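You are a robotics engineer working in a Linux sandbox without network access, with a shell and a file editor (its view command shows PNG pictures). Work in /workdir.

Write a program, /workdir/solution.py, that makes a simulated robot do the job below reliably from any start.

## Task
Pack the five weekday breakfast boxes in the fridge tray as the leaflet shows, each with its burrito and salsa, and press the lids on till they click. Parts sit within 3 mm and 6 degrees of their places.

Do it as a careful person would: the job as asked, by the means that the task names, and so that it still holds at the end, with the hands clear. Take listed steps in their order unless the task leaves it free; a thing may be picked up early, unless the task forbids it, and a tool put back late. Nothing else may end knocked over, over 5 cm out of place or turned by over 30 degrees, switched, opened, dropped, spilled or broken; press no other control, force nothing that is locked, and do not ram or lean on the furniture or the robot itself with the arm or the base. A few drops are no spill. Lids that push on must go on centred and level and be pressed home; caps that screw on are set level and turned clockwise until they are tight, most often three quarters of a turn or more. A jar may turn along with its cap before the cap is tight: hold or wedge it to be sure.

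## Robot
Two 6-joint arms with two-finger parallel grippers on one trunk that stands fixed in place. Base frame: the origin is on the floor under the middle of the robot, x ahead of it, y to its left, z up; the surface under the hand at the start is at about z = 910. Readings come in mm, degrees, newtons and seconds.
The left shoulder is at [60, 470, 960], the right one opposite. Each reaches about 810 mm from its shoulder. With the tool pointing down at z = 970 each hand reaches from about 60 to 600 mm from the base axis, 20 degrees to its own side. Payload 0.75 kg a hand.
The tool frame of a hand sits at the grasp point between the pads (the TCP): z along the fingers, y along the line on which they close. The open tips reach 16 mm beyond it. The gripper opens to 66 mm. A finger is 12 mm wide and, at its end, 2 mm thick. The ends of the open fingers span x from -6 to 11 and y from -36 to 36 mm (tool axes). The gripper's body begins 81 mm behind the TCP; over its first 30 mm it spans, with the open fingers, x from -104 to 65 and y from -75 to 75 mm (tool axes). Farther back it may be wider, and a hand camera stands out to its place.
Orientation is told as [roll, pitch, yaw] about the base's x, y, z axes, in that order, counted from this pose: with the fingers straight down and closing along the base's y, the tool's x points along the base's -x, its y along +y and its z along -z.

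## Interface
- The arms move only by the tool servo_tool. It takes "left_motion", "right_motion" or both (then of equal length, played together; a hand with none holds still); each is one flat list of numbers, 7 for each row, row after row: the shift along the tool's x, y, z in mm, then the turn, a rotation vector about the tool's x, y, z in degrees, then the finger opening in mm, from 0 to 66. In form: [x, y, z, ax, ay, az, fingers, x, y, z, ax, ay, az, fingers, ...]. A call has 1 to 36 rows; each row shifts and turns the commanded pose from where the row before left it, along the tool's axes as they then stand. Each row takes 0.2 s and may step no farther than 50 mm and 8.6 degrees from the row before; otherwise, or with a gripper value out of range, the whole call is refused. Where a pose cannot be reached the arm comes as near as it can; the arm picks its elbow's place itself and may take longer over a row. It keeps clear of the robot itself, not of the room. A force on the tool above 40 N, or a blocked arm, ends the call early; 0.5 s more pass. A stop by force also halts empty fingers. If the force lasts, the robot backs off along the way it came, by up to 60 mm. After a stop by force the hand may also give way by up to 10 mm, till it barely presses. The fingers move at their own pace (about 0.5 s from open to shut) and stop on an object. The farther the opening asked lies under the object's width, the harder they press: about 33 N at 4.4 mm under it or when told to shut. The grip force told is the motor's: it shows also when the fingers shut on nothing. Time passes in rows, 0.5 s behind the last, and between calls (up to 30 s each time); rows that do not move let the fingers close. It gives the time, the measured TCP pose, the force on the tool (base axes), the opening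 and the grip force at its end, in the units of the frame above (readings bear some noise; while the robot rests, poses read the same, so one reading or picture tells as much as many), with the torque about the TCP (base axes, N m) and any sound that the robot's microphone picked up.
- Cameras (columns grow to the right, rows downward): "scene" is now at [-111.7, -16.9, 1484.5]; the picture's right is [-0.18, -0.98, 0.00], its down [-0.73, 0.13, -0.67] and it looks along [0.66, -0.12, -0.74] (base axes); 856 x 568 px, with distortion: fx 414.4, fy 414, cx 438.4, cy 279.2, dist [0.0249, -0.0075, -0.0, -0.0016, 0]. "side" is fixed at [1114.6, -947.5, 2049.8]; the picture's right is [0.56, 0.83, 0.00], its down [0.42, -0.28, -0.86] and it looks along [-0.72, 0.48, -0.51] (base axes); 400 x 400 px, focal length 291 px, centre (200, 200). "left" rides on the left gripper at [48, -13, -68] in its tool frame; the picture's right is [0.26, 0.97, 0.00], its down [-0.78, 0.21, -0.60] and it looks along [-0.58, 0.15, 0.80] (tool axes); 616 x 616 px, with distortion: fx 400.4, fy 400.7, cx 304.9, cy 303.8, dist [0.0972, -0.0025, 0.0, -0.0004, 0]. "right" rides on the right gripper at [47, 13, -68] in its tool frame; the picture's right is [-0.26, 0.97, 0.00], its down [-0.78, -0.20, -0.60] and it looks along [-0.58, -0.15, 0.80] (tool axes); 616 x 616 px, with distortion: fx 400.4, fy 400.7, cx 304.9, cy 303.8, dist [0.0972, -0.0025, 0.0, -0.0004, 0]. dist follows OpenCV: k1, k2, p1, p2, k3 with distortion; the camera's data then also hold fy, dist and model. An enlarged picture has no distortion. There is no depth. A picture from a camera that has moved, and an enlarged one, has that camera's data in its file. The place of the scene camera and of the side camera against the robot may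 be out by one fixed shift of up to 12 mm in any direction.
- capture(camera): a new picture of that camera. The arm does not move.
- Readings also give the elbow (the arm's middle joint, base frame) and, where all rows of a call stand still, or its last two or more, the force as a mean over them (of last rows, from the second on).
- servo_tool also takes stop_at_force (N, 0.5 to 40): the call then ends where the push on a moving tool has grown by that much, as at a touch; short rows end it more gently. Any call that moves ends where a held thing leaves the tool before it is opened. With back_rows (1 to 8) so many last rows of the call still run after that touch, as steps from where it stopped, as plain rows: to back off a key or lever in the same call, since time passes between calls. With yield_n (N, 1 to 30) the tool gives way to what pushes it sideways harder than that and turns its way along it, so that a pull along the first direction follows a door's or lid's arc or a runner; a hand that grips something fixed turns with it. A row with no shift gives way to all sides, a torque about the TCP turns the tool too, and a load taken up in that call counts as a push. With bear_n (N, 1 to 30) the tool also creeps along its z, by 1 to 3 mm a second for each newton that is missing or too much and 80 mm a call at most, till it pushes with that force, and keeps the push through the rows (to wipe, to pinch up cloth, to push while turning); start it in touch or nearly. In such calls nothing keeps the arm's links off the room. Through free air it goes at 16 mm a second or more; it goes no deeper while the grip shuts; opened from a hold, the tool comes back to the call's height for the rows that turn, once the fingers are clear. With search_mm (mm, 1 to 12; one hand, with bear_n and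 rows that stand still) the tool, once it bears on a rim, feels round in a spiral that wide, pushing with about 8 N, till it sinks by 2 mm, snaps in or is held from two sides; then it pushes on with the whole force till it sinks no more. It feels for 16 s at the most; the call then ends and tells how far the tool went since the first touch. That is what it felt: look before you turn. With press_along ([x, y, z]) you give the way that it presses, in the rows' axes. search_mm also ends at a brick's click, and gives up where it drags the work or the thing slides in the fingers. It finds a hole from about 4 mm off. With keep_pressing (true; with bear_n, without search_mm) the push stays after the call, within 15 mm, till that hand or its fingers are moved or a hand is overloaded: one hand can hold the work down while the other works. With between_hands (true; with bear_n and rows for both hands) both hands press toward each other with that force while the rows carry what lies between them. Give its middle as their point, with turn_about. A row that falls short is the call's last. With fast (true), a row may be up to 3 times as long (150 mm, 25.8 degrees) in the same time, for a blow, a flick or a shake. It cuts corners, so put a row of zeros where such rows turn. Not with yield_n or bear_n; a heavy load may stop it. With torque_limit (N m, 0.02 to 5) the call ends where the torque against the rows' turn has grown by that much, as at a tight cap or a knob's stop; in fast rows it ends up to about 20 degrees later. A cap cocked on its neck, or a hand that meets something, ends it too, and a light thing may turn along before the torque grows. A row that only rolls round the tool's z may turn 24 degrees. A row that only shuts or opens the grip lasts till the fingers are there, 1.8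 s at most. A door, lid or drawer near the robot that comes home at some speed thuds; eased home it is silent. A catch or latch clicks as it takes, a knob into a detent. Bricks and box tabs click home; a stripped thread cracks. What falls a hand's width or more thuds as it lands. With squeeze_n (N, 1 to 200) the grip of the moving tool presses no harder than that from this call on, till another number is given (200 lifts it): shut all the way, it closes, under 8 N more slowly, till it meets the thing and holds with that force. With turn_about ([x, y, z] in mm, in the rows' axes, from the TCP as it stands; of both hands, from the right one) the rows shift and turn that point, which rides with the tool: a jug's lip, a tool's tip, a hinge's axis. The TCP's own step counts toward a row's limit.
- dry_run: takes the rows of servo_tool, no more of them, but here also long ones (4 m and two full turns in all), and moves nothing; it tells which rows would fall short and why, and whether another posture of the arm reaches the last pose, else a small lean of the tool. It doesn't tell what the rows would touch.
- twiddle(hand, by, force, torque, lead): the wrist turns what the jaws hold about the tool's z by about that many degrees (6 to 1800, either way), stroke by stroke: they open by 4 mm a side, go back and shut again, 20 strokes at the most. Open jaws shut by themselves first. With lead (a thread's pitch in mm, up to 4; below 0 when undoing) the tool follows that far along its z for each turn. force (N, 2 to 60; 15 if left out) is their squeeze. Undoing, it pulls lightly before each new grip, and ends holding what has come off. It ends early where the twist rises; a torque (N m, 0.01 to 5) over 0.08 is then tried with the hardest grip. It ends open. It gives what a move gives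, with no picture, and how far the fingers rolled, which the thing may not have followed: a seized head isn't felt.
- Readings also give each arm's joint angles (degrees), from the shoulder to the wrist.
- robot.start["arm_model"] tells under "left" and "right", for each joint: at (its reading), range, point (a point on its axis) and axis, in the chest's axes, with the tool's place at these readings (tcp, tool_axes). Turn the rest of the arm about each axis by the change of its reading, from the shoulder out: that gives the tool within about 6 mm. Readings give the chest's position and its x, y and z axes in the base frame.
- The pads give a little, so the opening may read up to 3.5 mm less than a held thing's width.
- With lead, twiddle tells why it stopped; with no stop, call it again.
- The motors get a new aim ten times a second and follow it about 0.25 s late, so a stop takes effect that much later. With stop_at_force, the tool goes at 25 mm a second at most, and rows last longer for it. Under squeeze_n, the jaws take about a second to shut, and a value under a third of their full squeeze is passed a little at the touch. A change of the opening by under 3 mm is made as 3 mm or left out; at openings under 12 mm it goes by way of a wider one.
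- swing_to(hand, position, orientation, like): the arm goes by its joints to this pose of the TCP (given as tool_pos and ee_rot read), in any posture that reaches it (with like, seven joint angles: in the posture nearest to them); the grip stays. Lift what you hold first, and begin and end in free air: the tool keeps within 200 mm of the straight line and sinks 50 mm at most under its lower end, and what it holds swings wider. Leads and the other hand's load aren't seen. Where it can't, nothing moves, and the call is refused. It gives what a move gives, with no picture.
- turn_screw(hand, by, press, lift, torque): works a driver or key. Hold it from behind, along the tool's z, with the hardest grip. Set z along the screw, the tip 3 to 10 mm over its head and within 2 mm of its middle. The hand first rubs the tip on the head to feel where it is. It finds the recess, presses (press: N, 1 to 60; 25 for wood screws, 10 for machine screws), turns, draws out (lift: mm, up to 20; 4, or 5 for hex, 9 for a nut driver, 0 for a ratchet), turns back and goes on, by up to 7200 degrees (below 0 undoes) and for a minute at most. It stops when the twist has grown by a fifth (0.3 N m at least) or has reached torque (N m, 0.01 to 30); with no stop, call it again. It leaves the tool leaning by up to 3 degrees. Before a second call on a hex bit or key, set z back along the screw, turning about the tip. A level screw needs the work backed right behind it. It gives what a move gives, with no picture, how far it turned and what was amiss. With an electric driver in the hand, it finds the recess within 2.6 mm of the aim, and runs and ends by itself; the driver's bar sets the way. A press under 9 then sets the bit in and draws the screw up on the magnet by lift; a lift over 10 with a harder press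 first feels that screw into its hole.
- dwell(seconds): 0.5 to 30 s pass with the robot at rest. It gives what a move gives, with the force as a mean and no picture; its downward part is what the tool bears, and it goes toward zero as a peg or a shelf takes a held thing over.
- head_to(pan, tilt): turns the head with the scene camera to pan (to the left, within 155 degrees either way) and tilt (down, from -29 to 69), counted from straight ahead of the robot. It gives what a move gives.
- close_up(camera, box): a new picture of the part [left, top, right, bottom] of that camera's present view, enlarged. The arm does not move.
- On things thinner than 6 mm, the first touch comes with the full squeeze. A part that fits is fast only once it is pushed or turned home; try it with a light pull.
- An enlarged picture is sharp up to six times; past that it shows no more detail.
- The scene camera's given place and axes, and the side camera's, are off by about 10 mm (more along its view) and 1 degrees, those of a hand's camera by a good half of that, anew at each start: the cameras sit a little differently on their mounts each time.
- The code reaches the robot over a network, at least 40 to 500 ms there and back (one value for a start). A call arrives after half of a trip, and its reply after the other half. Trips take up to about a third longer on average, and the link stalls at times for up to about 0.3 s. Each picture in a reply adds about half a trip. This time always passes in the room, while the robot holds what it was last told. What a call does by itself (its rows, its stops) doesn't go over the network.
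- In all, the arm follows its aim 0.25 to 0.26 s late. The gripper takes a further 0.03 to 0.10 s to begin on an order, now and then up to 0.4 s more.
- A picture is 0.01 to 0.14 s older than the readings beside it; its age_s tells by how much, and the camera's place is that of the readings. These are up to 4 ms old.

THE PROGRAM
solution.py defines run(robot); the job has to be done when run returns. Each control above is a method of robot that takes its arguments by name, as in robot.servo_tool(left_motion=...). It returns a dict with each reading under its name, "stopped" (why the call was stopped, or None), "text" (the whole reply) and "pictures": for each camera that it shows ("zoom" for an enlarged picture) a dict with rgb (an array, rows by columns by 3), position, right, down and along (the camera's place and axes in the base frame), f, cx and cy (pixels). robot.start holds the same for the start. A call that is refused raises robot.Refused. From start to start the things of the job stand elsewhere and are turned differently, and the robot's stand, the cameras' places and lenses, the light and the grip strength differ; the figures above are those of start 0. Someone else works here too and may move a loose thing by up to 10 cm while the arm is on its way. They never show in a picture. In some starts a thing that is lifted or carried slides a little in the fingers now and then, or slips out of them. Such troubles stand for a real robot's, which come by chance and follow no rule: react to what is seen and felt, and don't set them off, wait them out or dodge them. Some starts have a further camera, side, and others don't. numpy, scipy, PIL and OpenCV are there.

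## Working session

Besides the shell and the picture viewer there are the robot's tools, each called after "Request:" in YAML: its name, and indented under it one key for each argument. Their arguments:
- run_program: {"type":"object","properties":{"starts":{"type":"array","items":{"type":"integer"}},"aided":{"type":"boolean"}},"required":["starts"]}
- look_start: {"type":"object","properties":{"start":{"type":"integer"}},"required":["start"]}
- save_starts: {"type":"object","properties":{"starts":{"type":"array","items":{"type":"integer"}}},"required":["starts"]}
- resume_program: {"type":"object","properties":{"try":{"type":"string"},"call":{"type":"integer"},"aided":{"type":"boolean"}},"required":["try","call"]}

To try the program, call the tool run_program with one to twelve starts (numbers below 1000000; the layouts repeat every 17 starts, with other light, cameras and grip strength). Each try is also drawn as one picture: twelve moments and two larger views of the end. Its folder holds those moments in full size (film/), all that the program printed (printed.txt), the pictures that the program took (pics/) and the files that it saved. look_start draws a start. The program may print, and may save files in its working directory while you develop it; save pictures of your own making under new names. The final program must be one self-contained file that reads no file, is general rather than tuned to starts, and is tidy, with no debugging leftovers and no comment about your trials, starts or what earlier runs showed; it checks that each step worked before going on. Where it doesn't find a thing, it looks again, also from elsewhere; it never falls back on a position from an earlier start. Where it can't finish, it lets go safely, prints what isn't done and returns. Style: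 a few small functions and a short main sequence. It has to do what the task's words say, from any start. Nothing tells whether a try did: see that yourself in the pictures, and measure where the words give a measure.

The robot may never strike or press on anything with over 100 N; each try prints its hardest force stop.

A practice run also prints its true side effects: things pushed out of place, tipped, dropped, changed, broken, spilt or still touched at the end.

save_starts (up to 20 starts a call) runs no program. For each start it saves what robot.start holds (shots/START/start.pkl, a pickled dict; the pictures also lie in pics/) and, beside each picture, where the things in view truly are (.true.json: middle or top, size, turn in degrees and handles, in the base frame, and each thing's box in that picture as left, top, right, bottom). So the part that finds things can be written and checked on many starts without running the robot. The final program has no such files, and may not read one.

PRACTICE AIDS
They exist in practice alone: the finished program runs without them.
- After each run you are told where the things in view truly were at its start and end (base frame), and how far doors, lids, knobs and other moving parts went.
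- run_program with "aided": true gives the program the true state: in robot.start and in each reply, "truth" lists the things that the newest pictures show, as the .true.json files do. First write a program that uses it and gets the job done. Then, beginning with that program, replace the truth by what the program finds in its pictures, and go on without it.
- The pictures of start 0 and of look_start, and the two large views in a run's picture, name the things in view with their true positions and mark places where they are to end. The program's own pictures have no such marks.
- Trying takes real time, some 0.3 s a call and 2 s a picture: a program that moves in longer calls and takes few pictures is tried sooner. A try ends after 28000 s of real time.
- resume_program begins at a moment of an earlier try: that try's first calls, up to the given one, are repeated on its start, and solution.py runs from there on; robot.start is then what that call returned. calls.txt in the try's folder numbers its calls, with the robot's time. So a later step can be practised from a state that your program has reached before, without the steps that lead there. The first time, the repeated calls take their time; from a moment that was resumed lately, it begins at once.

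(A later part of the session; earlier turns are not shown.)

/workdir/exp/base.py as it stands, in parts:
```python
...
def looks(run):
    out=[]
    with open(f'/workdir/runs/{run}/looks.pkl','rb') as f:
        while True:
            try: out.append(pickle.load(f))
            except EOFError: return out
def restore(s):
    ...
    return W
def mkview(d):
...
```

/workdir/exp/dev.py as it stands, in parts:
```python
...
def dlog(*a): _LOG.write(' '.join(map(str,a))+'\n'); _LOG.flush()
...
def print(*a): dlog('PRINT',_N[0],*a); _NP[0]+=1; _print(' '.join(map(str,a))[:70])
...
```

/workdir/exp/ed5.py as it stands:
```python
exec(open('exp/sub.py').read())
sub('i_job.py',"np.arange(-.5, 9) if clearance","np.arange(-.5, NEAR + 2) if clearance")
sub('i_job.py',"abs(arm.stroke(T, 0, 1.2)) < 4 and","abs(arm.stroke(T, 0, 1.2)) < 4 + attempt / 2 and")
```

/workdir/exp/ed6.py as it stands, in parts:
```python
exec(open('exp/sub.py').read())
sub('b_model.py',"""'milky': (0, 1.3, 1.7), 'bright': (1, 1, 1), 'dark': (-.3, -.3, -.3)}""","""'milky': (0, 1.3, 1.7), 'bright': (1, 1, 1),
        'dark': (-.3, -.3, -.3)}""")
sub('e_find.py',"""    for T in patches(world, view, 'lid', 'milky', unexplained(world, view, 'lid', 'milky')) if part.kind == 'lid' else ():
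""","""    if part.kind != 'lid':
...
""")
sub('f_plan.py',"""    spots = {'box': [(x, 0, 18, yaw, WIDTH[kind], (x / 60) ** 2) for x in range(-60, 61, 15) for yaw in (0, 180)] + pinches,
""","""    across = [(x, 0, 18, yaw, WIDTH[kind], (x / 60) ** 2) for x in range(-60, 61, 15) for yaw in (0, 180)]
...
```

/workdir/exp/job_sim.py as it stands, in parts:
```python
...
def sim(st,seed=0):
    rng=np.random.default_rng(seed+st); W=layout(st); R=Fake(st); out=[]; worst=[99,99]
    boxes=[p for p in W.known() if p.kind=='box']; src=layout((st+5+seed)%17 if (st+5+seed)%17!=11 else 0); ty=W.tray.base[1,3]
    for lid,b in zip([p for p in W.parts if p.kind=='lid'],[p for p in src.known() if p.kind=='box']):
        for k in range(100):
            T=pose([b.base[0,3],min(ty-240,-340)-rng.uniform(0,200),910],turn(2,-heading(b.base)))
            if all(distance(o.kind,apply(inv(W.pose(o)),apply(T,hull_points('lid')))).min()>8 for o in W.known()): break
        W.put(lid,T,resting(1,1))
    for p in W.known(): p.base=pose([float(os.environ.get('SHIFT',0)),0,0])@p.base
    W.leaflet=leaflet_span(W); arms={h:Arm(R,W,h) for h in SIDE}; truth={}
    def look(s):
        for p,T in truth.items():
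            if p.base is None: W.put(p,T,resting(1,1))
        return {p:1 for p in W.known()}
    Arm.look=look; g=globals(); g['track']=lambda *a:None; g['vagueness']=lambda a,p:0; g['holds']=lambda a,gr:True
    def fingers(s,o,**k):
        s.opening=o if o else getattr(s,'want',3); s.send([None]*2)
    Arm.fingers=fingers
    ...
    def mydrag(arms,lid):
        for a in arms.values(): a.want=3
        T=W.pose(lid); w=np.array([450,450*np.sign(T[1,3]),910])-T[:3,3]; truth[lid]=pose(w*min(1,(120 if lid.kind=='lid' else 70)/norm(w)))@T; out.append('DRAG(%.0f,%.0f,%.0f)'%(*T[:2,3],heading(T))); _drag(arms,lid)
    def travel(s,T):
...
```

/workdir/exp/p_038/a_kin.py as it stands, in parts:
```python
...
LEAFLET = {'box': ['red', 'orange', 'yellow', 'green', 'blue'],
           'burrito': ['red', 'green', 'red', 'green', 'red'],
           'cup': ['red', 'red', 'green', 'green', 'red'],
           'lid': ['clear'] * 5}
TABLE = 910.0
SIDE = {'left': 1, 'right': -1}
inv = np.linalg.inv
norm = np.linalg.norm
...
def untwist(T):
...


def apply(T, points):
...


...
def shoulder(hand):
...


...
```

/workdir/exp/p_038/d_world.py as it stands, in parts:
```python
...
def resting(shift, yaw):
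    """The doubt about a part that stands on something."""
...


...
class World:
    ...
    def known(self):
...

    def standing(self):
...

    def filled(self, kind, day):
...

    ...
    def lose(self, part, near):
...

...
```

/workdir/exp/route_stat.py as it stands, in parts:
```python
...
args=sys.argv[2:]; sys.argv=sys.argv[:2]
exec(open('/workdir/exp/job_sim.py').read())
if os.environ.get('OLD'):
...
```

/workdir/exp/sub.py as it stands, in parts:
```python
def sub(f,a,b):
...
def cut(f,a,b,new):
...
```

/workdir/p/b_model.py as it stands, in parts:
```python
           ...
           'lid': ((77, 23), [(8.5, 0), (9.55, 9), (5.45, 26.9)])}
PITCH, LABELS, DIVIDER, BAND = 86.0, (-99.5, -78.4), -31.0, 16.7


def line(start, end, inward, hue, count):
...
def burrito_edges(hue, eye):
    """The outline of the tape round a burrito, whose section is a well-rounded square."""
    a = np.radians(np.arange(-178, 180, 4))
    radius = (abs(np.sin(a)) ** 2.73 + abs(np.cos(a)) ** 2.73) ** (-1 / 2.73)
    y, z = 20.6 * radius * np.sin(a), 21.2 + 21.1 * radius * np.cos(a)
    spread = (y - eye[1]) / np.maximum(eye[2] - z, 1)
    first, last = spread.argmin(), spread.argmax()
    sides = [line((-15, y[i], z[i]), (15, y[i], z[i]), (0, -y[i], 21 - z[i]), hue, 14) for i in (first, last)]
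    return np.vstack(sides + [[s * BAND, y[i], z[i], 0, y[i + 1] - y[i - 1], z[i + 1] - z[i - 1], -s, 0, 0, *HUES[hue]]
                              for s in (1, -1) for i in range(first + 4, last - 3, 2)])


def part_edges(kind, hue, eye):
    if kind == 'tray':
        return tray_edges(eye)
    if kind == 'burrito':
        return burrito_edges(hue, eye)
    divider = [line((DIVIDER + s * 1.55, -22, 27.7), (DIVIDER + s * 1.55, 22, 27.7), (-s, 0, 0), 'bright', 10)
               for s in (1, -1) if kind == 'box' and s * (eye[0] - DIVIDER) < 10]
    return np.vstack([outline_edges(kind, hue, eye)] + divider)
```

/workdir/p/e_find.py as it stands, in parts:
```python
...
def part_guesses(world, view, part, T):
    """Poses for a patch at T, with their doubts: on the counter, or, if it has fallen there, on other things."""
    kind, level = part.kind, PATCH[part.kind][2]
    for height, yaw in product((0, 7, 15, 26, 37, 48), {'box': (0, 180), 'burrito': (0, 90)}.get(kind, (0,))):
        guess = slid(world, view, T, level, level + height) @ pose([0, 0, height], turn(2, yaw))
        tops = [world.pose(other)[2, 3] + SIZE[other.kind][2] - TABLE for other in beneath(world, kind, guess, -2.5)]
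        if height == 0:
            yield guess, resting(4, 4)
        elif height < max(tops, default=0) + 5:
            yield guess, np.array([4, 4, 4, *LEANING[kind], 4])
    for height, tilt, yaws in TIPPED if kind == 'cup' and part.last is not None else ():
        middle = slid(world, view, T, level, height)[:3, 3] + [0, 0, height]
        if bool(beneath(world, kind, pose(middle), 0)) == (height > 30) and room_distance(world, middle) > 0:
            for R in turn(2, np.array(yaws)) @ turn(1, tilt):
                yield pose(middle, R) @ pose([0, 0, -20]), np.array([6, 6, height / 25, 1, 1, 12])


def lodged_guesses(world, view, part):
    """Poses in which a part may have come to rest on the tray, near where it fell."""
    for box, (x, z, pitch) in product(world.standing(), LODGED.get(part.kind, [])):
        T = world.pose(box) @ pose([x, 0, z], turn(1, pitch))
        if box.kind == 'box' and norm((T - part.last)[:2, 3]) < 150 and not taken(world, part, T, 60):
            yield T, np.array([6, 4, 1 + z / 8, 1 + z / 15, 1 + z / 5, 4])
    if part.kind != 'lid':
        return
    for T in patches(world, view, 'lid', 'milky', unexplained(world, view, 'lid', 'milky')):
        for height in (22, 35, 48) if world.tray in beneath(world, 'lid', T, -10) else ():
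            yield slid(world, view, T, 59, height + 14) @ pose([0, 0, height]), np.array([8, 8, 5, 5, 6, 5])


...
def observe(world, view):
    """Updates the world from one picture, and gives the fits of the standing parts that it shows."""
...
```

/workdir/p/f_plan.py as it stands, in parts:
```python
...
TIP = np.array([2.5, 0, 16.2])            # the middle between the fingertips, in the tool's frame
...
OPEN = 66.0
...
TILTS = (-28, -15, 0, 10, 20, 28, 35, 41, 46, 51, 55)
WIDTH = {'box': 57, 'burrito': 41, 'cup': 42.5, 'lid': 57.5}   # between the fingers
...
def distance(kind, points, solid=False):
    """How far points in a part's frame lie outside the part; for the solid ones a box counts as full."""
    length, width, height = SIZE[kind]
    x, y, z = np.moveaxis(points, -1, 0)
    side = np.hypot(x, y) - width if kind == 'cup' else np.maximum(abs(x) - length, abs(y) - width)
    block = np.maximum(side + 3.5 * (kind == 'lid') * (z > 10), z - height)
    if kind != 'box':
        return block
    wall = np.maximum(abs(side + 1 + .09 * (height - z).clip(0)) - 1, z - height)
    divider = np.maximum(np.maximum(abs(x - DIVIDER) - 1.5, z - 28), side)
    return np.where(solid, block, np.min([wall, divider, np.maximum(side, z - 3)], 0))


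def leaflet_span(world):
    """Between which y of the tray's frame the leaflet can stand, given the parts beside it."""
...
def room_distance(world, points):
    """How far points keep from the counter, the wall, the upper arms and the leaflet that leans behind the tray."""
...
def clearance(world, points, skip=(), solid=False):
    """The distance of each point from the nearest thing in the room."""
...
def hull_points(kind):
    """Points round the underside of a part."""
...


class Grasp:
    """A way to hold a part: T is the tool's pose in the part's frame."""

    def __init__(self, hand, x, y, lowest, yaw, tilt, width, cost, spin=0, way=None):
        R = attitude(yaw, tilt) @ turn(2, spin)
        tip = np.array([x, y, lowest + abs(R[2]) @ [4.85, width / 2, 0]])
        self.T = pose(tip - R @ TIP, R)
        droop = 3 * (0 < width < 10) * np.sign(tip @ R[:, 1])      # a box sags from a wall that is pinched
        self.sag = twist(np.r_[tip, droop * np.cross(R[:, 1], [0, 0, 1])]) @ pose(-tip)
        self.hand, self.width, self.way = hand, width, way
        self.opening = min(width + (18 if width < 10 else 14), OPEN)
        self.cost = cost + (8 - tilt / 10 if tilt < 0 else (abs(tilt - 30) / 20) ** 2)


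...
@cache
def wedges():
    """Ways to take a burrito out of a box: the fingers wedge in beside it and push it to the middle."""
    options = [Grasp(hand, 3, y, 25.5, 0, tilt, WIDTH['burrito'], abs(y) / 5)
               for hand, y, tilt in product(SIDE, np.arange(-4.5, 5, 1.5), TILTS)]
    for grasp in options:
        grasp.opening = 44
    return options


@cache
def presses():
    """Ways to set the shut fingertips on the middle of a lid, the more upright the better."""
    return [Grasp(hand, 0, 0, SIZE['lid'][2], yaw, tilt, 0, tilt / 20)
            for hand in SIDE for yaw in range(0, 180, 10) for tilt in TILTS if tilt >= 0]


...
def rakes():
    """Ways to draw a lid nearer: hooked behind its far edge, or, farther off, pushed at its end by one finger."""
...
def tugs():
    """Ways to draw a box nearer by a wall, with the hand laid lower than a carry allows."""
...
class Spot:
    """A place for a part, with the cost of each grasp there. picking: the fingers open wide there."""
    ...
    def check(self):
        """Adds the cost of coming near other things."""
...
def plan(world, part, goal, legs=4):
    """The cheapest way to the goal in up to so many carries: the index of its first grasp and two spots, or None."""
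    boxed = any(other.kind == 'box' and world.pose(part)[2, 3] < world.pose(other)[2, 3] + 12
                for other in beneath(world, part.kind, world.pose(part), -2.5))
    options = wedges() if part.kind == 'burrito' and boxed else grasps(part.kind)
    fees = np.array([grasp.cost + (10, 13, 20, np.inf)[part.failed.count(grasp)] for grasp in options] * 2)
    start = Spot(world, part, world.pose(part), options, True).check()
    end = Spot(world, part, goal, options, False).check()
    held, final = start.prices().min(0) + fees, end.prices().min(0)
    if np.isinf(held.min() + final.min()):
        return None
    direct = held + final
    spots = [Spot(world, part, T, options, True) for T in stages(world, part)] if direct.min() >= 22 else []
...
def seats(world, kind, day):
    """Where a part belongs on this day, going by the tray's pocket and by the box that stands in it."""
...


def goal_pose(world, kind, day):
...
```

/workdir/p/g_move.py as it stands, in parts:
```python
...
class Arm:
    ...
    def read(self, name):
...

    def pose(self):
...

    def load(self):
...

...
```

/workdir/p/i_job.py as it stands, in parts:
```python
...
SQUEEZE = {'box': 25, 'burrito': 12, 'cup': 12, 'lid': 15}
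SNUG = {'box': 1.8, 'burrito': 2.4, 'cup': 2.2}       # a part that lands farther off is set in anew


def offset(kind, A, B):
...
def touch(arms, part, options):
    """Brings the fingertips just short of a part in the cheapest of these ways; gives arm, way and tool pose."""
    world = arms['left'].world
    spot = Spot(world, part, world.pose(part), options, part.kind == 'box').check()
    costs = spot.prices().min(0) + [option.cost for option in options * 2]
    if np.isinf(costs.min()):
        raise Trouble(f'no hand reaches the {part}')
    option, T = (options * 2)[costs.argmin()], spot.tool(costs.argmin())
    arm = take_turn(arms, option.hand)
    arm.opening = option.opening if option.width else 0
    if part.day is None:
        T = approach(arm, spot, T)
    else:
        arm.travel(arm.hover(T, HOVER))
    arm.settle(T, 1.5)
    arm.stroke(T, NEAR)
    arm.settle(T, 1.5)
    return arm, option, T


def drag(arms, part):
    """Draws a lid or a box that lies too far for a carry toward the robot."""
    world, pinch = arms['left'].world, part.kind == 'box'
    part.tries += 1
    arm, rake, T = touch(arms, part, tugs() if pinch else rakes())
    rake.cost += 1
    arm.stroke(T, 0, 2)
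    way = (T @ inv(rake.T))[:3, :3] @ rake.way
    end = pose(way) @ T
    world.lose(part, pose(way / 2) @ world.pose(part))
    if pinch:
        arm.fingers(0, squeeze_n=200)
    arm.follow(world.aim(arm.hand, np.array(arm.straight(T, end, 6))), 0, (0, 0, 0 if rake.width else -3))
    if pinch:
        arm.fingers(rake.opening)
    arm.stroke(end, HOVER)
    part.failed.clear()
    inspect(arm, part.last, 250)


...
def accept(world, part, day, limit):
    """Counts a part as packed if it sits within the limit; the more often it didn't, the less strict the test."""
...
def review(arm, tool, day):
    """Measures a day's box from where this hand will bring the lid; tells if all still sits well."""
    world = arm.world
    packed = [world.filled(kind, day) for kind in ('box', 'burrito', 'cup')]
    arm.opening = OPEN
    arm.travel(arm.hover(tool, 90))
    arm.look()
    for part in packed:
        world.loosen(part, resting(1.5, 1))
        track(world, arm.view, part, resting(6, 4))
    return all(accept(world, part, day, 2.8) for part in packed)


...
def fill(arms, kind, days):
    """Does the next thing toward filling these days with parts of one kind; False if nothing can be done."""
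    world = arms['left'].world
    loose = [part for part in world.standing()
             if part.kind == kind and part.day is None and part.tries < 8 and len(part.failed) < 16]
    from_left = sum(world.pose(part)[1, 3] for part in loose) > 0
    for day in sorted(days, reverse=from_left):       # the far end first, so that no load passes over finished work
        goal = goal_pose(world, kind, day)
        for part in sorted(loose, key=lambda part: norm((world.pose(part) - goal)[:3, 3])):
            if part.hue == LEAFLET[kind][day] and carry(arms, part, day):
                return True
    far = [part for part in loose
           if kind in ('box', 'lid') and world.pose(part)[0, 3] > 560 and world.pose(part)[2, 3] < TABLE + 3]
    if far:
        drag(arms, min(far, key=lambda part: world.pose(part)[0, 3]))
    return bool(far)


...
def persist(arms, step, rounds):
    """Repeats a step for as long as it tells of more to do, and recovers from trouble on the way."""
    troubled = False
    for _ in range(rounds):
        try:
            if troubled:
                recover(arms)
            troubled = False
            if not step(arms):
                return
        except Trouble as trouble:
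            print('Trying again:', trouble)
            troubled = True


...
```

```bash
cd /workdir; python3 - <<'E'
exec(open('/workdir/exp/base.py').read())
import os
d='runs/040_start205/pics/'; fs=sorted(f for f in os.listdir(d) if f.endswith('json') and not f.startswith('000'))
print(len(fs),fs[:3],fs[-3:])
calls=[l.split() for l in open('runs/040_start205/calls.txt')]; caps=[c for c in calls if c[-1]=='capture']; print(len(caps))
for i,f in enumerate(fs):
    j=json.load(open(d+f)); p=np.array(j['position']); a=np.array(j['along']); g=p+a*(p[2]-940)/-a[2]
    if i>=70: print(f[:-5],caps[i][0],caps[i][1][:-2],p.round().astype(int).tolist(),g[:2].round().astype(int).tolist(),end=' | ')
E
```

```text
205 ['002_left.json', '005_right.json', '009_left.json'] ['982_right.json', '989_right.json', '991_right.json']
205
321_left 307 668 [565, 128, 1052] [567, 101] | 327_left 312 676 [553, 137, 1127] [573, 76] | 330_left 315 681 [556, 122, 1085] [576, 83] | 346_left 333 712 [559, 122, 1072] [574, 88] | 348_left 336 717 [552, 128, 1080] [572, 90] | 352_left 355 748 [556, 125, 1051] [569, 100] | 358_left 358 753 [544, 137, 1125] [585, 77] | 361_left 376 788 [551, 126, 1080] [575, 89] | 380_left 379 793 [536, 132, 1198] [628, 74] | 383_left 398 825 [552, 119, 1082] [576, 83] | 402_left 401 829 [536, 126, 1199] [632, 66] | 406_left 411 845 [547, 118, 1078] [581, 83] | 424_left 413 850 [504, 143, 1192] [599, 105] | 428_left 416 854 [547, 118, 1079] [582, 82] | 447_left 422 863 [537, 121, 1194] [627, 63] | 450_left 425 868 [564, 120, 1085] [571, 81] | 461_left 431 881 [568, 116, 1077] [573, 80] | 463_left 433 888 [561, 131, 1081] [569, 94] | 466_left 436 892 [564, 127, 1050] [566, 101] | 472_left 443 904 [553, 138, 1127] [576, 77] | 475_left 446 910 [344, 267, 1073] [339, 223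] | 482_left 452 921 [345, 267, 1072] [339, 225] | 484_left 455 932 [572, 216, 1085] [565, 180] | 487_left 457 935 [577, 213, 1055] [566, 188] | 494_left 464 947 [564, 221, 1127] [565, 167] | 497_left 467 954 [390, -99, 1083] [384, -143] | 503_left 474 965 [391, -99, 1076] [385, -141] | 507_left 476 972 [459, 205, 1084] [495, 174] | 509_left 478 975 [464, 200, 1054] [487, 181] | 516_left 500 1010 [451, 214, 1124] [510, 161] | 519_left 504 1019 [338, -96, 1081] [320, -125] | 526_left 510 1032 [338, -96, 1077] [320, -123] | 528_left 512 1040 [472, 127, 1087] [488, 87] | 530_left 515 1044 [476, 122, 1058] [484, 95] | 553_left 522 1056 [463, 134, 1126] [490, 70] | 557_right 525 1063 [358, -256, 1072] [381, -220] | 564_right 531 1075 [359, -254, 1071] [382, -218] | 566_right 533 1082 [488, -13, 1088] [489, 32] | 569_right 537 1088 [490, -10, 1057] [487, 21] | 576_right 542 1097 [482, -20, 1128] [490, 50] | 579_right 545 1103 [297, -234, 1073] [318, -202] | 585_right 551 1114 [297, -234, 1074] [319, -201] | 587_right 553 1119 [494, -94, 1090] [482, -55] | 592_right 557 1126 [497, -89, 1056] [483, -64] | 597_right 564 1138 [485, -102, 1133] [480, -41] | 600_right 568 1154 [438, -255, 1074] [448, -217] | 606_right 575 1166 [439, -255, 1074] [449, -217] | 608_right 578 1178 [476, -165, 1085] [490, -127] | 612_right 583 1185 [480, -161, 1054] [485, -136] | 619_right 590 1197 [469, -173, 1122] [497, -112] | 624_right 594 1208 [659, -378, 1069] [650, -345] | 631_right 596 1214 [659, -378, 1070] [650, -344] | 634_right 603 1226 [330, 45, 1066] [310, 84] | 639_right 605 1234 [334, 49, 1034] [318, 75] | 646_right 625 1275 [327, 38, 1108] [305, 102] | 650_left 632 1286 [512, 226, 1140] [487, 161] | 653_left 635 1297 [290, 106, 1055] [318, 59] | 660_left 638 1301 [290, 105, 1057] [319, 56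] | 662_left 644 1311 [524, 221, 1098] [494, 178] | 682_right 648 1322 [545, -378, 1070] [535, -371] | 690_right 651 1326 [545, -379, 1071] [536, -372] | 693_right 660 1341 [357, 64, 1068] [336, 81] | 696_right 668 1360 [361, 68, 1036] [344, 77] | 702_right 671 1365 [354, 56, 1109] [333, 90] | 706_left 674 1369 [504, 141, 1142] [502, 73] | 709_left 677 1374 [499, 124, 1074] [491, 86] | 718_left 680 1379 [498, 123, 1070] [488, 88] | 727_left 683 1384 [493, 109, 1202] [555, 37] | 730_left 686 1389 [515, 134, 1201] [610, 74] | 733_left 689 1395 [548, 181, 1128] [586, 146] | 736_left 692 1399 [519, 66, 1128] [587, 23] | 739_left 695 1403 [478, 68, 1192] [483, 8] | 742_left 698 1408 [327, 39, 1200] [279, 6] | 745_left 703 1427 [320, 279, 1250] [283, 220] | 748_left 706 1433 [500, 330, 1270] [533, 265] | 751_left 709 1438 [638, 378, 1262] [739, 330] | 754_left 712 1442 [520, 522, 1270] [572, 471] | 757_left 715 1447 [331, 499, 1250] [338, 423] | 763_right 718 1451 [486, -80, 1189] [480, -21] | 766_right 721 1456 [334, -48, 1196] [276, -16] | 769_right 726 1474 [320, -286, 1247] [270, -225] | 772_right 729 1478 [500, -340, 1266] [519, -268] | 775_right 732 1483 [640, -394, 1259] [727, -338] | 778_right 735 1488 [518, -530, 1264] [560, -468] | 781_right 738 1493 [327, -505, 1243] [323, -419] | 786_left 743 1511 [651, 483, 1194] [718, 399] | 789_left 746 1515 [454, 431, 1220] [404, 425] | 792_left 749 1520 [532, 240, 1244] [511, 177] | 795_left 752 1526 [363, 149, 1202] [313, 166] | 798_left 755 1531 [304, 382, 1201] [242, 381] | 804_right 758 1537 [650, -496, 1194] [714, -403] | 807_right 761 1543 [452, -439, 1224] [400, -419] | 810_right 764 1548 [535, -251, 1244] [506, -179] | 813_right 769 1568 [364, -156, 1204] [305, -169] | 816_right 772 1573 [301, -384, 1201] [234, -374] |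 819_left 775 1577 [552, 112, 1204] [547, 20] | 822_left 778 1583 [553, 183, 1132] [543, 132] | 825_left 781 1587 [550, 43, 1137] [547, -27] | 830_left 784 1592 [478, 69, 1189] [482, 11] | 833_left 787 1596 [328, 40, 1198] [280, 7] | 836_left 792 1615 [320, 278, 1250] [283, 219] | 840_left 795 1621 [499, 328, 1270] [532, 262] | 843_left 798 1625 [639, 380, 1260] [739, 332] | 846_left 801 1630 [520, 520, 1270] [573, 469] | 849_left 804 1635 [330, 499, 1249] [337, 424] | 854_right 807 1639 [484, -80, 1191] [481, -20] | 857_right 810 1644 [335, -47, 1196] [276, -15] | 860_right 815 1662 [319, -285, 1246] [270, -223] | 863_right 818 1666 [503, -340, 1266] [522, -268] | 866_right 821 1671 [644, -393, 1253] [727, -340] | 869_right 824 1676 [518, -530, 1263] [562, -468] | 872_right 827 1681 [329, -505, 1243] [324, -419] | 877_left 832 1698 [652, 485, 1195] [720, 399] | 881_left 835 1703 [455, 433, 1222] [405, 426] | 884_left 838 1708 [532, 241, 1243] [513, 178] | 887_left 841 1714 [361, 149, 1201] [311, 168] | 890_left 844 1718 [303, 382, 1201] [242, 382] | 895_right 848 1736 [650, -497, 1194] [714, -403] | 898_right 851 1751 [452, -439, 1224] [400, -420] | 901_right 858 1763 [534, -251, 1244] [506, -180] | 904_right 862 1781 [365, -157, 1203] [305, -169] | 907_right 884 1834 [304, -383, 1202] [236, -373] | 911_left 886 1840 [488, 54, 1137] [525, -14] | 914_left 892 1852 [372, 170, 1061] [361, 156] | 922_left 894 1860 [373, 170, 1061] [364, 156] | 926_left 912 1900 [494, 44, 1092] [515, 4] | 948_right 915 1908 [503, -96, 1138] [513, -27] | 950_right 917 1916 [420, -347, 1057] [449, -334] | 957_right 924 1929 [421, -347, 1058] [452, -333] | 959_right 926 1936 [511, -89, 1091] [510, -45] | 977_right 943 1967 [408, -356, 1191] [448, -377] | 980_right 945 1974 [512, -96, 1137] [498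, -27] | 982_right 951 1986 [419, -358, 1056] [450, -330] | 989_right 953 1994 [421, -358, 1059] [453, -330] | 991_right 974 2034 [520, -89, 1091] [502, -46] | 
```

```bash
cd /workdir; cat > exp/pp.py <<'E'
import sys,glob,cv2,numpy as np
run=sys.argv[1]; ims=[]; S=int(sys.argv[2])
for n in sys.argv[3:]:
    f=glob.glob(f'/workdir/runs/{run}/pics/{int(n):03d}_*.png')[0]; im=cv2.resize(cv2.imread(f),(S,S),interpolation=cv2.INTER_AREA); cv2.putText(im,n,(5,22),0,.7,(0,255,255),2); ims.append(im)
n=min(len(ims),1640//S)
while len(ims)%n: ims.append(ims[0]*0)
cv2.imwrite('/workdir/v/a.png',np.vstack([np.hstack(ims[i:i+n]) for i in range(0,len(ims),n)]))
E
python3 exp/pp.py 040_start205 400 327 358 472 553 706 709 718 727
```

```text
(no output)
```

View /workdir/v/a.png

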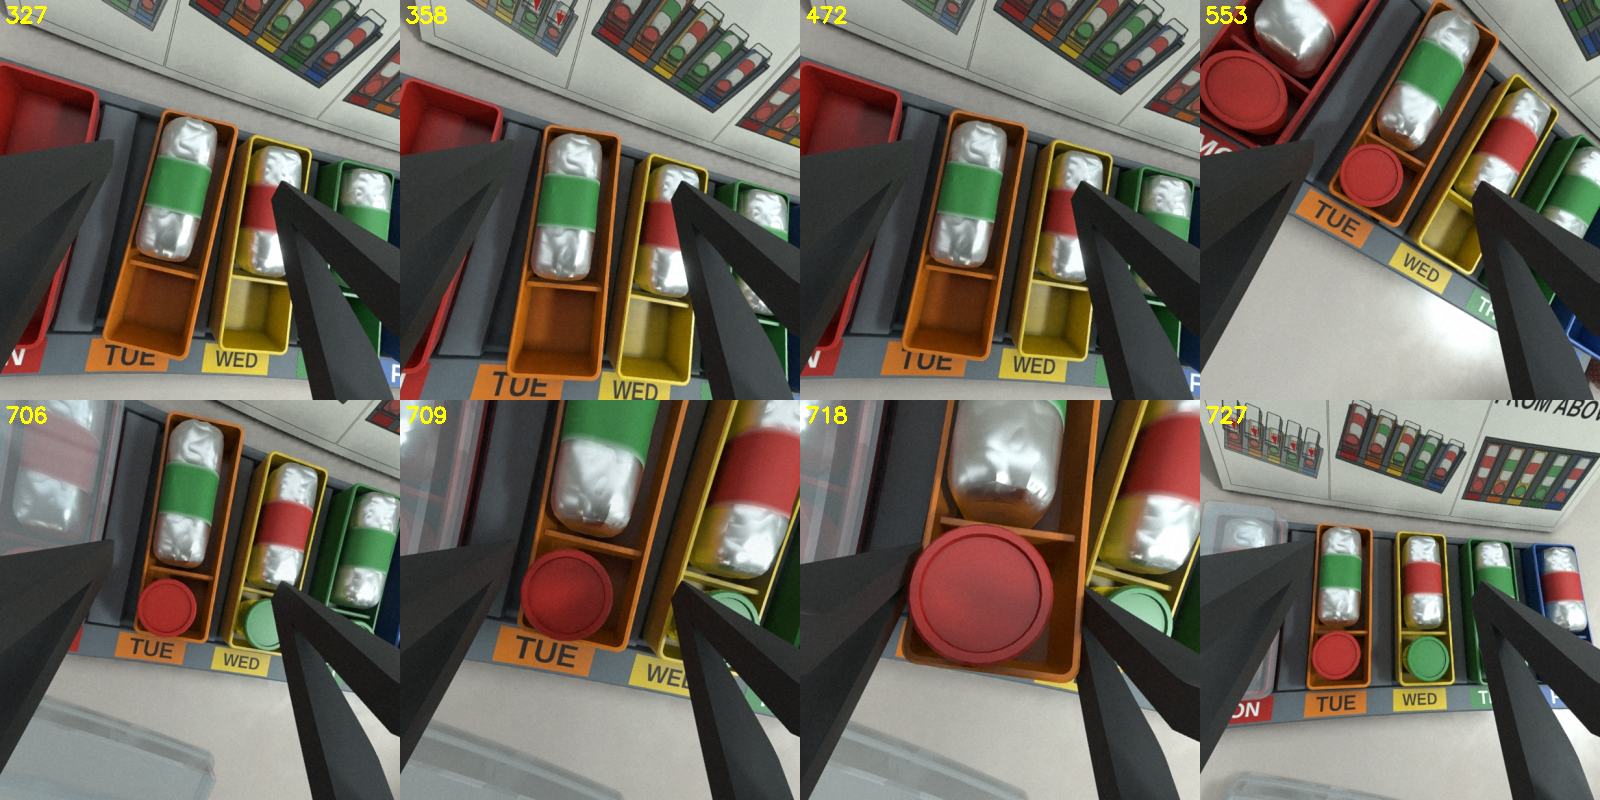

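```bash
cd /workdir; python3 - <<'E'
import glob,re
for f in sorted(glob.glob('runs/03[3478]_*/log.txt')):
    L=open(f).read().split('\n')
    for i,l in enumerate(L):
        if l.startswith('TROUBLE in place the clear lid does not go'):
            pk=max(k for k in range(i) if L[k].startswith('PICK')); pl=max(k for k in range(i) if L[k].startswith('PLACE'))
            st=[re.sub(r' F \[.*','',x).split(None,2)[2] for x in L[pl:i] if x.startswith('   stroke') and x.split()[2]!='12']
            se=[x.split()[2] for x in L[pl:i] if x.startswith('   settle')]
            ld=[x.split(None,2)[2] for x in L[pk:pl] if x.startswith('   load')]
            back=[x.split()[3] for x in L[i:i+12] if x.startswith('   stroke')]
            nx=[x for x in L[i:] if x.startswith('PICK')][:1]
            print(f[5:-8],*L[pk].split()[4:],'->',re.sub(r'\s+',' ',L[pl].split(None,4)[4]),'settle',*se,'|',*[re.sub(r'\s+',' ',s) for s in st],'| load',re.sub(r'\s+',' ',ld[0]),'back',back,'next',nx and nx[0].split()[4:])
E
grep -c REJECT runs/034_*/log.txt | tr '\n' ' '; grep -h REJECT runs/03[348]_*/log.txt | awk '{print $3}' | sort | uniq -c
```

```text
033_start56 (615,-424,910,88) R-30/28 -> [ 549.2 -149.6 942.7] 0 settle 0.7 0.7 1.1 0.9 0.7 | -0.5 5.7 n 2 [ 0.5 0.8 0. 0.5 0.4 -0. ] -0.5 4.3 n 2 [ 2.4 1.4 0.4 2.4 -0. -0.4] -0.5 4.4 n 2 [ 2.1 -0.4 0.4 2.1 -0.3 -0.4] -0.5 4.0 n 2 [ 2.1 0.6 0.2 2.1 0.4 -0.2] | load 0.87/45 held [ 0. 0. 0. -0. -0. -0.] op 54.6 back ['3.5'] next ['(613,-422,910,88)', 'R-30/35']
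033_start61 (530,-400,910,93) R-30/28 -> [ 549.1 -245.9 943.4] 0 settle 0.6 0.4 0.8 0.8 0.6 | -0.5 6.9 n 2 [ 2.7 0.9 0.7 2.7 1. -0.7] -0.5 6.5 n 2 [ 0.6 1.3 -0.6 0.7 0.2 0.6] -0.5 6.1 n 2 [ 1. 0.3 -0.2 1. 0.8 0.2] -0.5 5.6 n 2 [ 1.6 1. -0.3 1.6 1. 0.3] | load 0.91/46 held [0. 0. 0. 0. 0. 0.] op 54.8 back ['5.0'] next ['(532,-400,909,93)', 'R-30/35']
033_start61 (432,-506,910,94) R-30/35 -> [550.4 -73.5 942.7] 0 settle 0.9 0.9 0.5 1.0 1.3 | -0.5 11.2 n 2 [ 2.1 1.1 0.5 2.1 1.5 -0.5] -0.5 11.0 n 2 [ 2.8 1.4 0.9 2.8 0.9 -0.9] -0.5 8.8 n 2 [ 0.2 0.9 0.4 0.2 1.6 -0.4] -0.5 7.2 n 2 [-0.4 1.8 0.3 -0.4 2.3 -0.3] | load 1.00/46 held [ 0. -0. 0. 0. -0. 0.] op 54.8 back ['1.6'] next ['(496,-72,919,10)', 'R0/35']
034_start74 (686,-476,910,54) R-30/35 -> [ 557.6 -252.4 943.1] 0 settle 0.6 0.6 0.6 | -0.5 5.8 n 2 [ 2.6 1. 1.1 2.6 0.4 -1.1] -0.5 5.7 n 2 [ 2.1 0.9 0.6 2.1 0.4 -0.6] | load 1.00/43 held [ 0. -0. 0. 0. 0. -0.] op 54.7 back ['6.2'] next ['(685,-475,910,55)', 'R-30/41']
034_start80 (349,40,910,90) L-30/28 -> [553.8 203.3 943. ] 0 settle 0.2 0.5 0.5 | -0.5 4.4 n 2 [ 0.7 -0.3 -0.3 0.7 -0.4 0.3] -0.5 4.0 n 2 [ 2. -0.6 -0.6 2. -0.9 0.6] | load 0.89/45 held [ 0. -0. 0. -0. -0. 0.] op 54.3 back ['9.3'] next ['(349,39,910,91)', 'L-30/35']
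034_start80 (339,-398,911,86) R-30/35 -> [554.7 -52.9 942.9] 0 settle 0.3 0.8 0.6 | -0.5 4.5 n 2 [ 0.4 0.2 -0.5 0.4 -0.2 0.5] -0.5 4.4 n 2 [ 1.9 0.3 -0.6 1.9 0.7 0.6] | load 1.00/41 held [ 0. -0. -0. 0. 0. -0.] op 54.3 back ['6.2'] next ['(339,-399,910,86)', 'R-30/41']
034_start81 (310,1,909,90) L-30/28 -> [553.3 234.1 942.6] 1 settle 0.8 0.6 0.9 | -0.5 14.3 n 2 [ 2.8 -0.7 -0.6 2.8 -2.7 0.6] -0.5 14.1 n 2 [ 0.9 -0. -0.3 1. -1. 0.3] | load 0.93/45 held [-0. -0. 0. 0. 0. 0.] op 54.5 back ['13.2'] next ['(309,-1,909,91)', 'L-30/35']
034_start81 (635,-307,913,90) R-30/46 -> [350. 40. 910.] 90 settle 0.8 0.6 0.8 | -0.5 3.9 n 2 [ 2.4 1.5 0.2 1.1 1.5 -0.2] -0.5 3.7 n 2 [ 1.9 1. 0.5 0. 1. -0.5] | load 1.00/50 held [-0. 0. -0. 0. 0. 0.] op 54.5 back ['11.1'] next ['(636,-305,910,90)', 'R-30/41']
034_start81 (442,-426,910,97) R-30/41 -> [558.8 -24.5 942.7] 1 settle 0.4 0.4 0.8 | -0.5 12.7 n 2 [ 1.5 2. 0.8 1.6 1.2 -0.8] -0.5 11.7 n 2 [ 2.4 1.8 1.1 2.4 1.6 -1.1] | load 0.84/49 held [-0. -0. 0. -0. -0. -0.] op 54.5 back ['8.2'] next ['(441,-427,910,96)', 'R-30/46']
034_start83 (619,-403,910,90) R-30/35 -> [310. 0. 910.] 90 settle 0.7 0.5 0.7 | -0.5 4.8 n 2 [-0.2 -0. 0.1 -0.2 -0. -0.1] -0.5 4.9 n 2 [ 0.8 1. 0.3 0.6 1. -0.3] | load 0.93/42 held [-0. 0. 0. 0. -0. 0.] op 54.6 back ['4.3'] next ['(619,-404,910,89)', 'R-30/28']
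037_start108 (346,-489,910,86) R-30/28 -> [ 559.1 -253.4 942.7] -1 settle 0.4 0.7 0.6 | -0.5 4.0 n 2 [ 1.6 -0.3 -0.1 1.6 1.4 0.1] -0.5 4.2 n 2 [ 2.3 0.8 -0.3 2.3 1.9 0.3] | load 0.93/46 held [ 2.9 1. -5.5 0.2 -0.1 -0.3] op 54.4 back ['-1.0'] next ['(504,-254,920,-20)', 'R0/28']
037_start114 (310,1,909,90) L-30/35 -> [556.9 118.2 942.9] 0 settle 0.5 0.7 0.4 | -0.5 5.2 n 2 [ 0.9 -0.7 0. 0.9 -1.2 -0. ] -0.5 4.7 n 2 [ 1.7 -0.7 -0.2 1.7 -1.8 0.2] | load 1.00/46 held [ 0. -0. 0. -0. 0. 0.] op 54.6 back ['11.0'] next ['(312,0,909,90)', 'L-30/28']
037_start114 (440,-230,911,107) R-30/35 -> [556.9 -53.8 943.1] 0 settle 0.8 0.9 0.8 | -0.5 5.9 n 2 [ 1.2 3.1 0.6 1.3 1.2 -0.6] -0.5 4.8 n 2 [ 1.7 1. 0.4 1.7 0.2 -0.4] | load 0.35/48 held [ 0. 0. 0. 0. 0. -0.] op 62.4 back ['-2.7'] next ['(313,-398,910,86)', 'R-30/41']
037_start115 (542,-311,910,86) R-30/28 -> [310. 0. 910.] 90 settle 0.7 0.8 0.7 | -0.5 10.8 n 2 [ 3.3 2.6 0.5 1.5 2.6 -0.5] -0.5 10.8 n 2 [ 1.2 1.2 0.3 0.9 1.2 -0.3] | load 0.93/41 held [ 0. 0. 0. -0. -0. 0.] op 54.8 back ['1.3'] next ['(542,-312,910,86)', 'R-30/35']
037_start115 (542,-312,910,86) R-30/35 -> [310. 0. 910.] 90 settle 0.6 0.6 0.7 | -0.5 7.8 n 2 [ 1.8 2.6 0.5 0.7 2.6 -0.5] -0.5 7.5 n 2 [ 0.8 1.9 0.1 0.5 1.9 -0.1] | load 0.93/44 held [-0. -0. 0. 0. -0. -0.] op 54.9 back ['0.8'] next []
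038_start130 (350,-119,909,120) L-30/46 -> [549.4 99.2 942.5] 1 settle 1.0 0.9 0.6 | -0.5 5.1 n 2 [-0.1 0.3 -0.1 -0.1 -0.6 0.1] -0.5 4.2 n 2 [ 0.1 -0.3 -0.5 0.1 -1.2 0.5] | load 0.98/44 held [-0. 0. -0. 0. 0. -0.] op 54.6 back ['4.2'] next ['(353,-119,910,120)', 'L-45/46']
038_start130 (762,-526,910,134) R-45/46 -> [ 549.9 -246. 943.6] 0 settle 0.6 0.6 0.8 | -0.5 5.2 n 2 [ 1.5 0.2 -0.2 1.5 1. 0.2] -0.5 4.9 n 2 [ 2.2 0.9 0. 2.2 1.4 -0. ] | load 1.00/35 held [-0. 0. 0. -0. 0. 0.] op 54.3 back ['5.8'] next []
runs/034_start69/log.txt:1 runs/034_start70/log.txt:0 runs/034_start71/log.txt:0 runs/034_start72/log.txt:3 runs/034_start74/log.txt:0 runs/034_start76/log.txt:0 runs/034_start77/log.txt:1 runs/034_start79/log.txt:1 runs/034_start80/log.txt:0 runs/034_start81/log.txt:0 runs/034_start82/log.txt:0 runs/034_start83/log.txt:0       5 box
     18 burrito
      2 cup
```

```bash
cd /workdir; cat > exp/ed7.py <<'E'
exec(open('exp/sub.py').read())
sub('e_find.py',"room_distance(world, middle) > 0:","room_distance(world, middle[None]) > 0:")
sub('e_find.py','''    if part.kind != 'lid':
        return
''','''    if part.kind == 'box' and world.tray.base is not None:
        yield seats(world, 'box', LEAFLET['box'].index(part.hue))[0], resting(3, 2)
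    if part.kind != 'lid':
        return
''')
sub('f_plan.py','''    side = np.hypot(x, y) - width if kind == 'cup' else''','''    if kind == 'burrito':
        return np.maximum(abs(x) - length, (abs(y) ** ROUND + (z - 21.7).clip(0) ** ROUND) ** (1 / ROUND) - width)
    side = np.hypot(x, y) - width if kind == 'cup' else''')
sub('b_model.py',"""PITCH, LABELS, DIVIDER, BAND = 86.0, (-99.5, -78.4), -31.0, 16.7
""","""PITCH, LABELS, DIVIDER, BAND = 86.0, (-99.5, -78.4), -31.0, 16.7
ROUND = 2.73      # the exponent of a burrito's section, a well-rounded square
""")
sub('b_model.py','''    """The outline of the tape round a burrito, whose section is a well-rounded square."""''','''    """The outline of the tape round a burrito."""''')
sub('b_model.py',"(abs(np.sin(a)) ** 2.73 + abs(np.cos(a)) ** 2.73) ** (-1 / 2.73)","(abs(np.sin(a)) ** ROUND + abs(np.cos(a)) ** ROUND) ** (-1 / ROUND)")
cut('f_plan.py','@cache\ndef wedges():','@cache\ndef presses','''@cache
def nips():
    """Ways to take a burrito out of a box: with the fingers barely open, and as deep as the walls allow."""
    options = [Grasp(hand, 3, y, z, 0, tilt, WIDTH['burrito'], abs(y) / 3 + (z - 26), opening=47)
               for hand, y, z, tilt in product(SIDE, (-1.5, 0, 1.5), (26, 27.5, 29, 30.5), TILTS)]
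    return options


@cache
def shoves():
    """Ways to push a burrito aside, with the shut fingertips on its shoulder."""
    return [Grasp(hand, x, y, z, yaw, tilt, 0, abs(x) / 5 + (z - 36), way=(0, -24, 0), opening=0)
            for hand, x, (y, z), yaw, tilt in product(SIDE, (-15, 0, 15), ((20.6, 36), (19, 38)), (0, 180), TILTS)]


''')
sub('f_plan.py','''    options = [Grasp(hand, 3, y, z, 0, tilt, WIDTH['burrito'], abs(y) / 3 + (z - 26), opening=47)
               for hand, y, z, tilt in product(SIDE, (-1.5, 0, 1.5), (26, 27.5, 29, 30.5), TILTS)]
    return options
''','''    return [Grasp(hand, 3, y, z, 0, tilt, WIDTH['burrito'], abs(y) / 3 + z - 26, opening=47)
            for hand, y, z, tilt in product(SIDE, (-1.5, 0, 1.5), (26, 27.5, 29, 30.5), TILTS)]
''')
sub('f_plan.py',"width, cost, spin=0, way=None):","width, cost, spin=0, way=None, opening=None):")
sub('f_plan.py',"self.opening = min(width + (18 if width < 10 else 14), OPEN)","self.opening = min(width + (18 if width < 10 else 14), OPEN) if opening is None else opening")
sub('f_plan.py',"options = wedges() if","options = nips() if")
sub('i_job.py','''    spot = Spot(world, part, world.pose(part), options, part.kind == 'box').check()
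''','''    spot = Spot(world, part, world.pose(part), options, part.kind != 'lid').check()
    if part.kind == 'burrito':        # it is to go toward the side with more room
        shoved = apply(spot.variants, hull_points('burrito') + options[0].way + [0, 0, 21])
        spot.costs -= 2 * clearance(world, shoved, [part]).min(1, keepdims=True)
''')
sub('i_job.py','''    """Draws a lid or a box that lies too far for a carry toward the robot."""''','''    """Draws a lid or a box that lies too far for a carry toward the robot, or a burrito from its neighbour."""''')
sub('i_job.py',"touch(arms, part, tugs() if pinch else rakes())","touch(arms, part, {'box': tugs, 'burrito': shoves, 'lid': rakes}[part.kind]())")
sub('i_job.py',"(0, 0, 0 if rake.width else -3))","(0, 0, -3 * hooked))")
sub('i_job.py','''    way = (T @ inv(rake.T))[:3, :3] @ rake.way
''','''    way, hooked = (T @ inv(rake.T))[:3, :3] @ rake.way, part.kind == 'lid' and not rake.width
''')
sub('i_job.py',"return all(accept(world, part, day, 2.8) for part in packed)","return all(accept(world, part, day, FAIR[part.kind]) for part in packed)")
sub('i_job.py','''set in anew
''','''set in anew
FAIR = {'box': 4, 'burrito': 2.8, 'cup': 2.8}         # the same before its lid goes on; a box's pocket keeps it near
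''')
sub('i_job.py','''    far = [part for part in loose
           if kind in ('box', 'lid') and world.pose(part)[0, 3] > 560 and world.pose(part)[2, 3] < TABLE + 3]
    if far:
        drag(arms, min(far, key=lambda part: world.pose(part)[0, 3]))
    return bool(far)
''','''    stuck = [part for part in loose
             if kind != 'cup' and part.hue in [LEAFLET[kind][day] for day in days]
             and world.pose(part)[2, 3] < TABLE + 5 and (kind == 'burrito' or world.pose(part)[0, 3] > 560)]
    if stuck:
        drag(arms, min(stuck, key=lambda part: world.pose(part)[0, 3]))
    return bool(stuck)
''')
sub('i_job.py',"except Trouble as trouble:\n            print","except (Trouble, ValueError) as trouble:\n            print")
E
python3 exp/ed7.py; ./build.sh; python3 exp/smoke.py 30; RUN=038 python3 exp/refind.py 123:488:5 125:642:5 127:523:2 122:498:2 2>&1 | cut -c1-200
```

```text
smoke ok
123 505 not found; 2 guesses, best 0.42/48 share 1.00 0.7s
123 509 not found; 4 guesses, best 0.59/37 share 0.77 1.0s
123 513 0.6s
123 519 2.7s
123 529 not found; 2 guesses, best 0.44/48 share 1.00 1.6s
125 660 not found; 11 guesses, best 0.67/21 share 0.44 1.7s
125 664 not found; 18 guesses, best 0.63/27 share 0.56 2.4s
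125 668 0.9s
125 673 2.3s
125 683 not found; 15 guesses, best 0.77/22 share 0.46 4.1s
127 541 red cup c=[501, 76, 960] yaw -89 tilt 44 m 0.96/46 ([494.0, 79.0, 961.0], -163.0, 44) 3.7s
127 545 red cup c=[501, 77, 961] yaw -90 tilt 43 m 0.98/48 ([494.0, 79.0, 961.0], -163.0, 44) 0.6s
   plan left cost 4.7 tool z [ 0.28 -0.17 -0.95] y [-0.94 -0.24 -0.23] q [ 44.  38.  49.  -7.  78. 147.] to [510. 120. 919.] 0.1s
122 516 green cup c=[459, -118, 944] yaw 0 tilt 0 m 1.00/48 ([459.0, -115.0, 945.0], -35.0, 0) 2.6s
122 519 green cup c=[459, -117, 945] yaw 2 tilt 1 m 1.00/48 ([459.0, -115.0, 945.0], -35.0, 0) 0.7s
   plan right cost 0.0 tool z [ 0.57  0.03 -0.82] y [ 0.04 -1.   -0.01] q [  52.   20.   87.  -33.   53. -116.] to [498. -76. 919.] 0.2s
```

```bash
cd /workdir; cat > exp/force_nip.py <<'E'

# practice only: shoves a burrito against its neighbour, and sets burritos down off-centre
MAXTROUBLE=12; _rng=np.random.default_rng(); _off=set(); _tow=[None]; _did=[False]
_place3=place
def place(arm,part,grasp,target,tool):
    if part.kind=='burrito' and target()[2,3]>TABLE+2 and round(target()[1,3]/43) not in _off and grasp not in nips():
        _off.add(round(target()[1,3]/43)); d=[_rng.uniform(-3,3),_rng.choice([-1,1])*_rng.uniform(2.5,5),0]; dlog('   OFFSET',np.array(d))
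        return _place3(arm,part,grasp,lambda:target()@pose(d),tool)
    return _place3(arm,part,grasp,target,tool)
_check3=Spot.check
def _dcheck(self):
    _check3(self)
    if _tow[0] is not None: self.costs+=200*(self.variants[:,:3,1]@_tow[0]>0)[:,None]
    return self
Spot.check=_dcheck
_fill3=fill; _shoves=shoves
def fill(arms,kind,days):
    global shoves
    W=_W[0]
    if kind=='cup': _print('BURRITOS DONE'); raise KeyboardInterrupt
    if kind=='burrito' and not _did[0]:
        _did[0]=True; B=sorted([p for p in W.standing() if p.kind=='burrito'],key=lambda p:W.pose(p)[1,3]); i=_rng.integers(4); a,b=(B[i],B[i+1])[::_rng.choice([-1,1])]
        gap=distance('burrito',apply(inv(W.pose(b))@W.pose(a),hull_points('burrito')*[.8,1,1])).min(); _tow[0]=(W.pose(b)-W.pose(a))[:3,3]
        opts=[Grasp('left',0,0,0,0,0,0,0) for o in _shoves()]
        for n,o in zip(opts,_shoves()): n.__dict__.update(o.__dict__); n.way=(0,-gap-_rng.uniform(0,0)-1,0)
        shoves=lambda:opts; dlog('CROWD',a,tr(a,W),b,tr(b,W),gap)
        try: drag(arms,a)
        finally: shoves=_shoves; _tow[0]=None; a.tries=0
        return True
    return _fill3(arms,kind,days)
_run3=_run
def _run(robot):
    try: _run3(robot)
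    except KeyboardInterrupt: pass
_desc=desc
def desc(g): return _desc(g)+(' nip y%.1f z%.0f'%tuple(apply(g.T,TIP[None])[0][1:]) if g in nips() else '')
E
cat > /tmp/t.py <<'E'
src=open('/workdir/exp/job_sim.py').read()
src=src.replace("    W.leaflet=leaflet_span(W);","""    B=sorted([p for p in W.known() if p.kind=='burrito'],key=lambda p:p.base[1,3]); k=st%4; B[k].base=B[k+1].base@pose([0,-41.5*np.sign(B[k+1].base[1,1]),0])
    W.leaflet=leaflet_span(W);""").replace("out.append('DRAG(","truth[lid]=truth[lid] if lid.kind!='burrito' else pose([0,24*np.sign(T[1,3]-min([p for p in W.known() if p.kind=='burrito' and p is not lid],key=lambda p:norm(W.pose(p)-T)).base[1,3]),0])@T; out.append('DRAG(")
exec(src)
E
python3 /tmp/t.py 0 1 2 | cut -c1-500; cat > /tmp/t2.py <<'E'
exec(open('/workdir/exp/base.py').read())
L=looks('038_start130'); d=[d for d in L if d['n']==915][0]; W=restore(d['world']); v=mkview(d); observe(W,v)
def desc(g):
    t=np.degrees(np.arctan2(np.hypot(*g.T[:2,2]),-g.T[2,2]))*np.sign(g.T[2,0]+1e-9); tip=apply(g.T,TIP[None])[0]
    return f"{g.hand[0].upper()}{t:.0f} y{tip[1]:.1f} z{tip[2]:.1f}"
for day in range(1,5):
    p=W.filled('burrito',day); G=goal_pose(W,'burrito',day); keep=p.base,W.x[p.index].copy()
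    for dx,dy in ((3,0),(0,2.5),(0,-4),(2,5.5)):
        p.base=G@pose([dx,dy,0]); W.x[p.index]=0; leg=plan(W,p,G)
        print(day,dx,dy,leg and (desc((leg[1].options*2)[leg[0]]),leg[2].T is G),end=' | ')
    p.base,W.x[p.index]=keep; print()
b=W.filled('box',1); T=W.pose(b); W.lose(b,T); observe(W,v); print(b.base is not None and untwist(inv(T)@W.pose(b)))
E
python3 /tmp/t2.py
```

```text
1 box:L-30/41 box:R-60/35 box:Lp-81/41 box:Lp-56/41 box:L-45/35 box:Lp-31/41 box:L0/28 bur:L3/20 bur:R3/28 bur:R-7/46 bur:L3/35 DRAG(353,113,4) bur:L3/51 bur:L3/28 cup:L0/35 cup:R0/51 cup:R0/41 cup:R0/35 cup:R0/35 lid:R45/35 lid:L45/28 lid:R-30/46 lid:L-30/20 lid:R-60/51 lid:R-30/35 DRAG(725,-530,-97) lid:R45/35 T=1116 clear 5 cpu 28
2 box:L-30/35 box:R-45/41 box:L30/35 box:R-45/35 box:Lp81/35 box:Lp-81/51 box:L-60/35 box:L-15/35 bur:R3/28 bur:R3/28 bur:L3/35 bur:R3/41 DRAG(344,33,-7) bur:L3/28 bur:R3/55 bur:L3/41 cup:R0/51 cup:R0/35 cup:R0/35 cup:R0/28 cup:R0/28 lid:R-30/28 lid:L-30/35 lid:R-30/46 lid:R-30/35 lid:R-30/28 lid:R-60/46 T=1188 clear 4 cpu 17
1 3 0 ('L55 y1.5 z31.5', True) | 1 0 2.5 ('L55 y0.0 z31.5', True) | 1 0 -4 ('L55 y1.5 z31.5', True) | 1 2 5.5 ('L55 y0.0 z31.5', True) | 
2 3 0 None | 2 0 2.5 None | 2 0 -4 None | 2 2 5.5 None | 
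3 3 0 None | 3 0 2.5 None | 3 0 -4 None | 3 2 5.5 None | 
4 3 0 None | 4 0 2.5 None | 4 0 -4 None | 4 2 5.5 None | 
[ 0.17  0.07 -0.57  0.2  -0.   -0.04]
```

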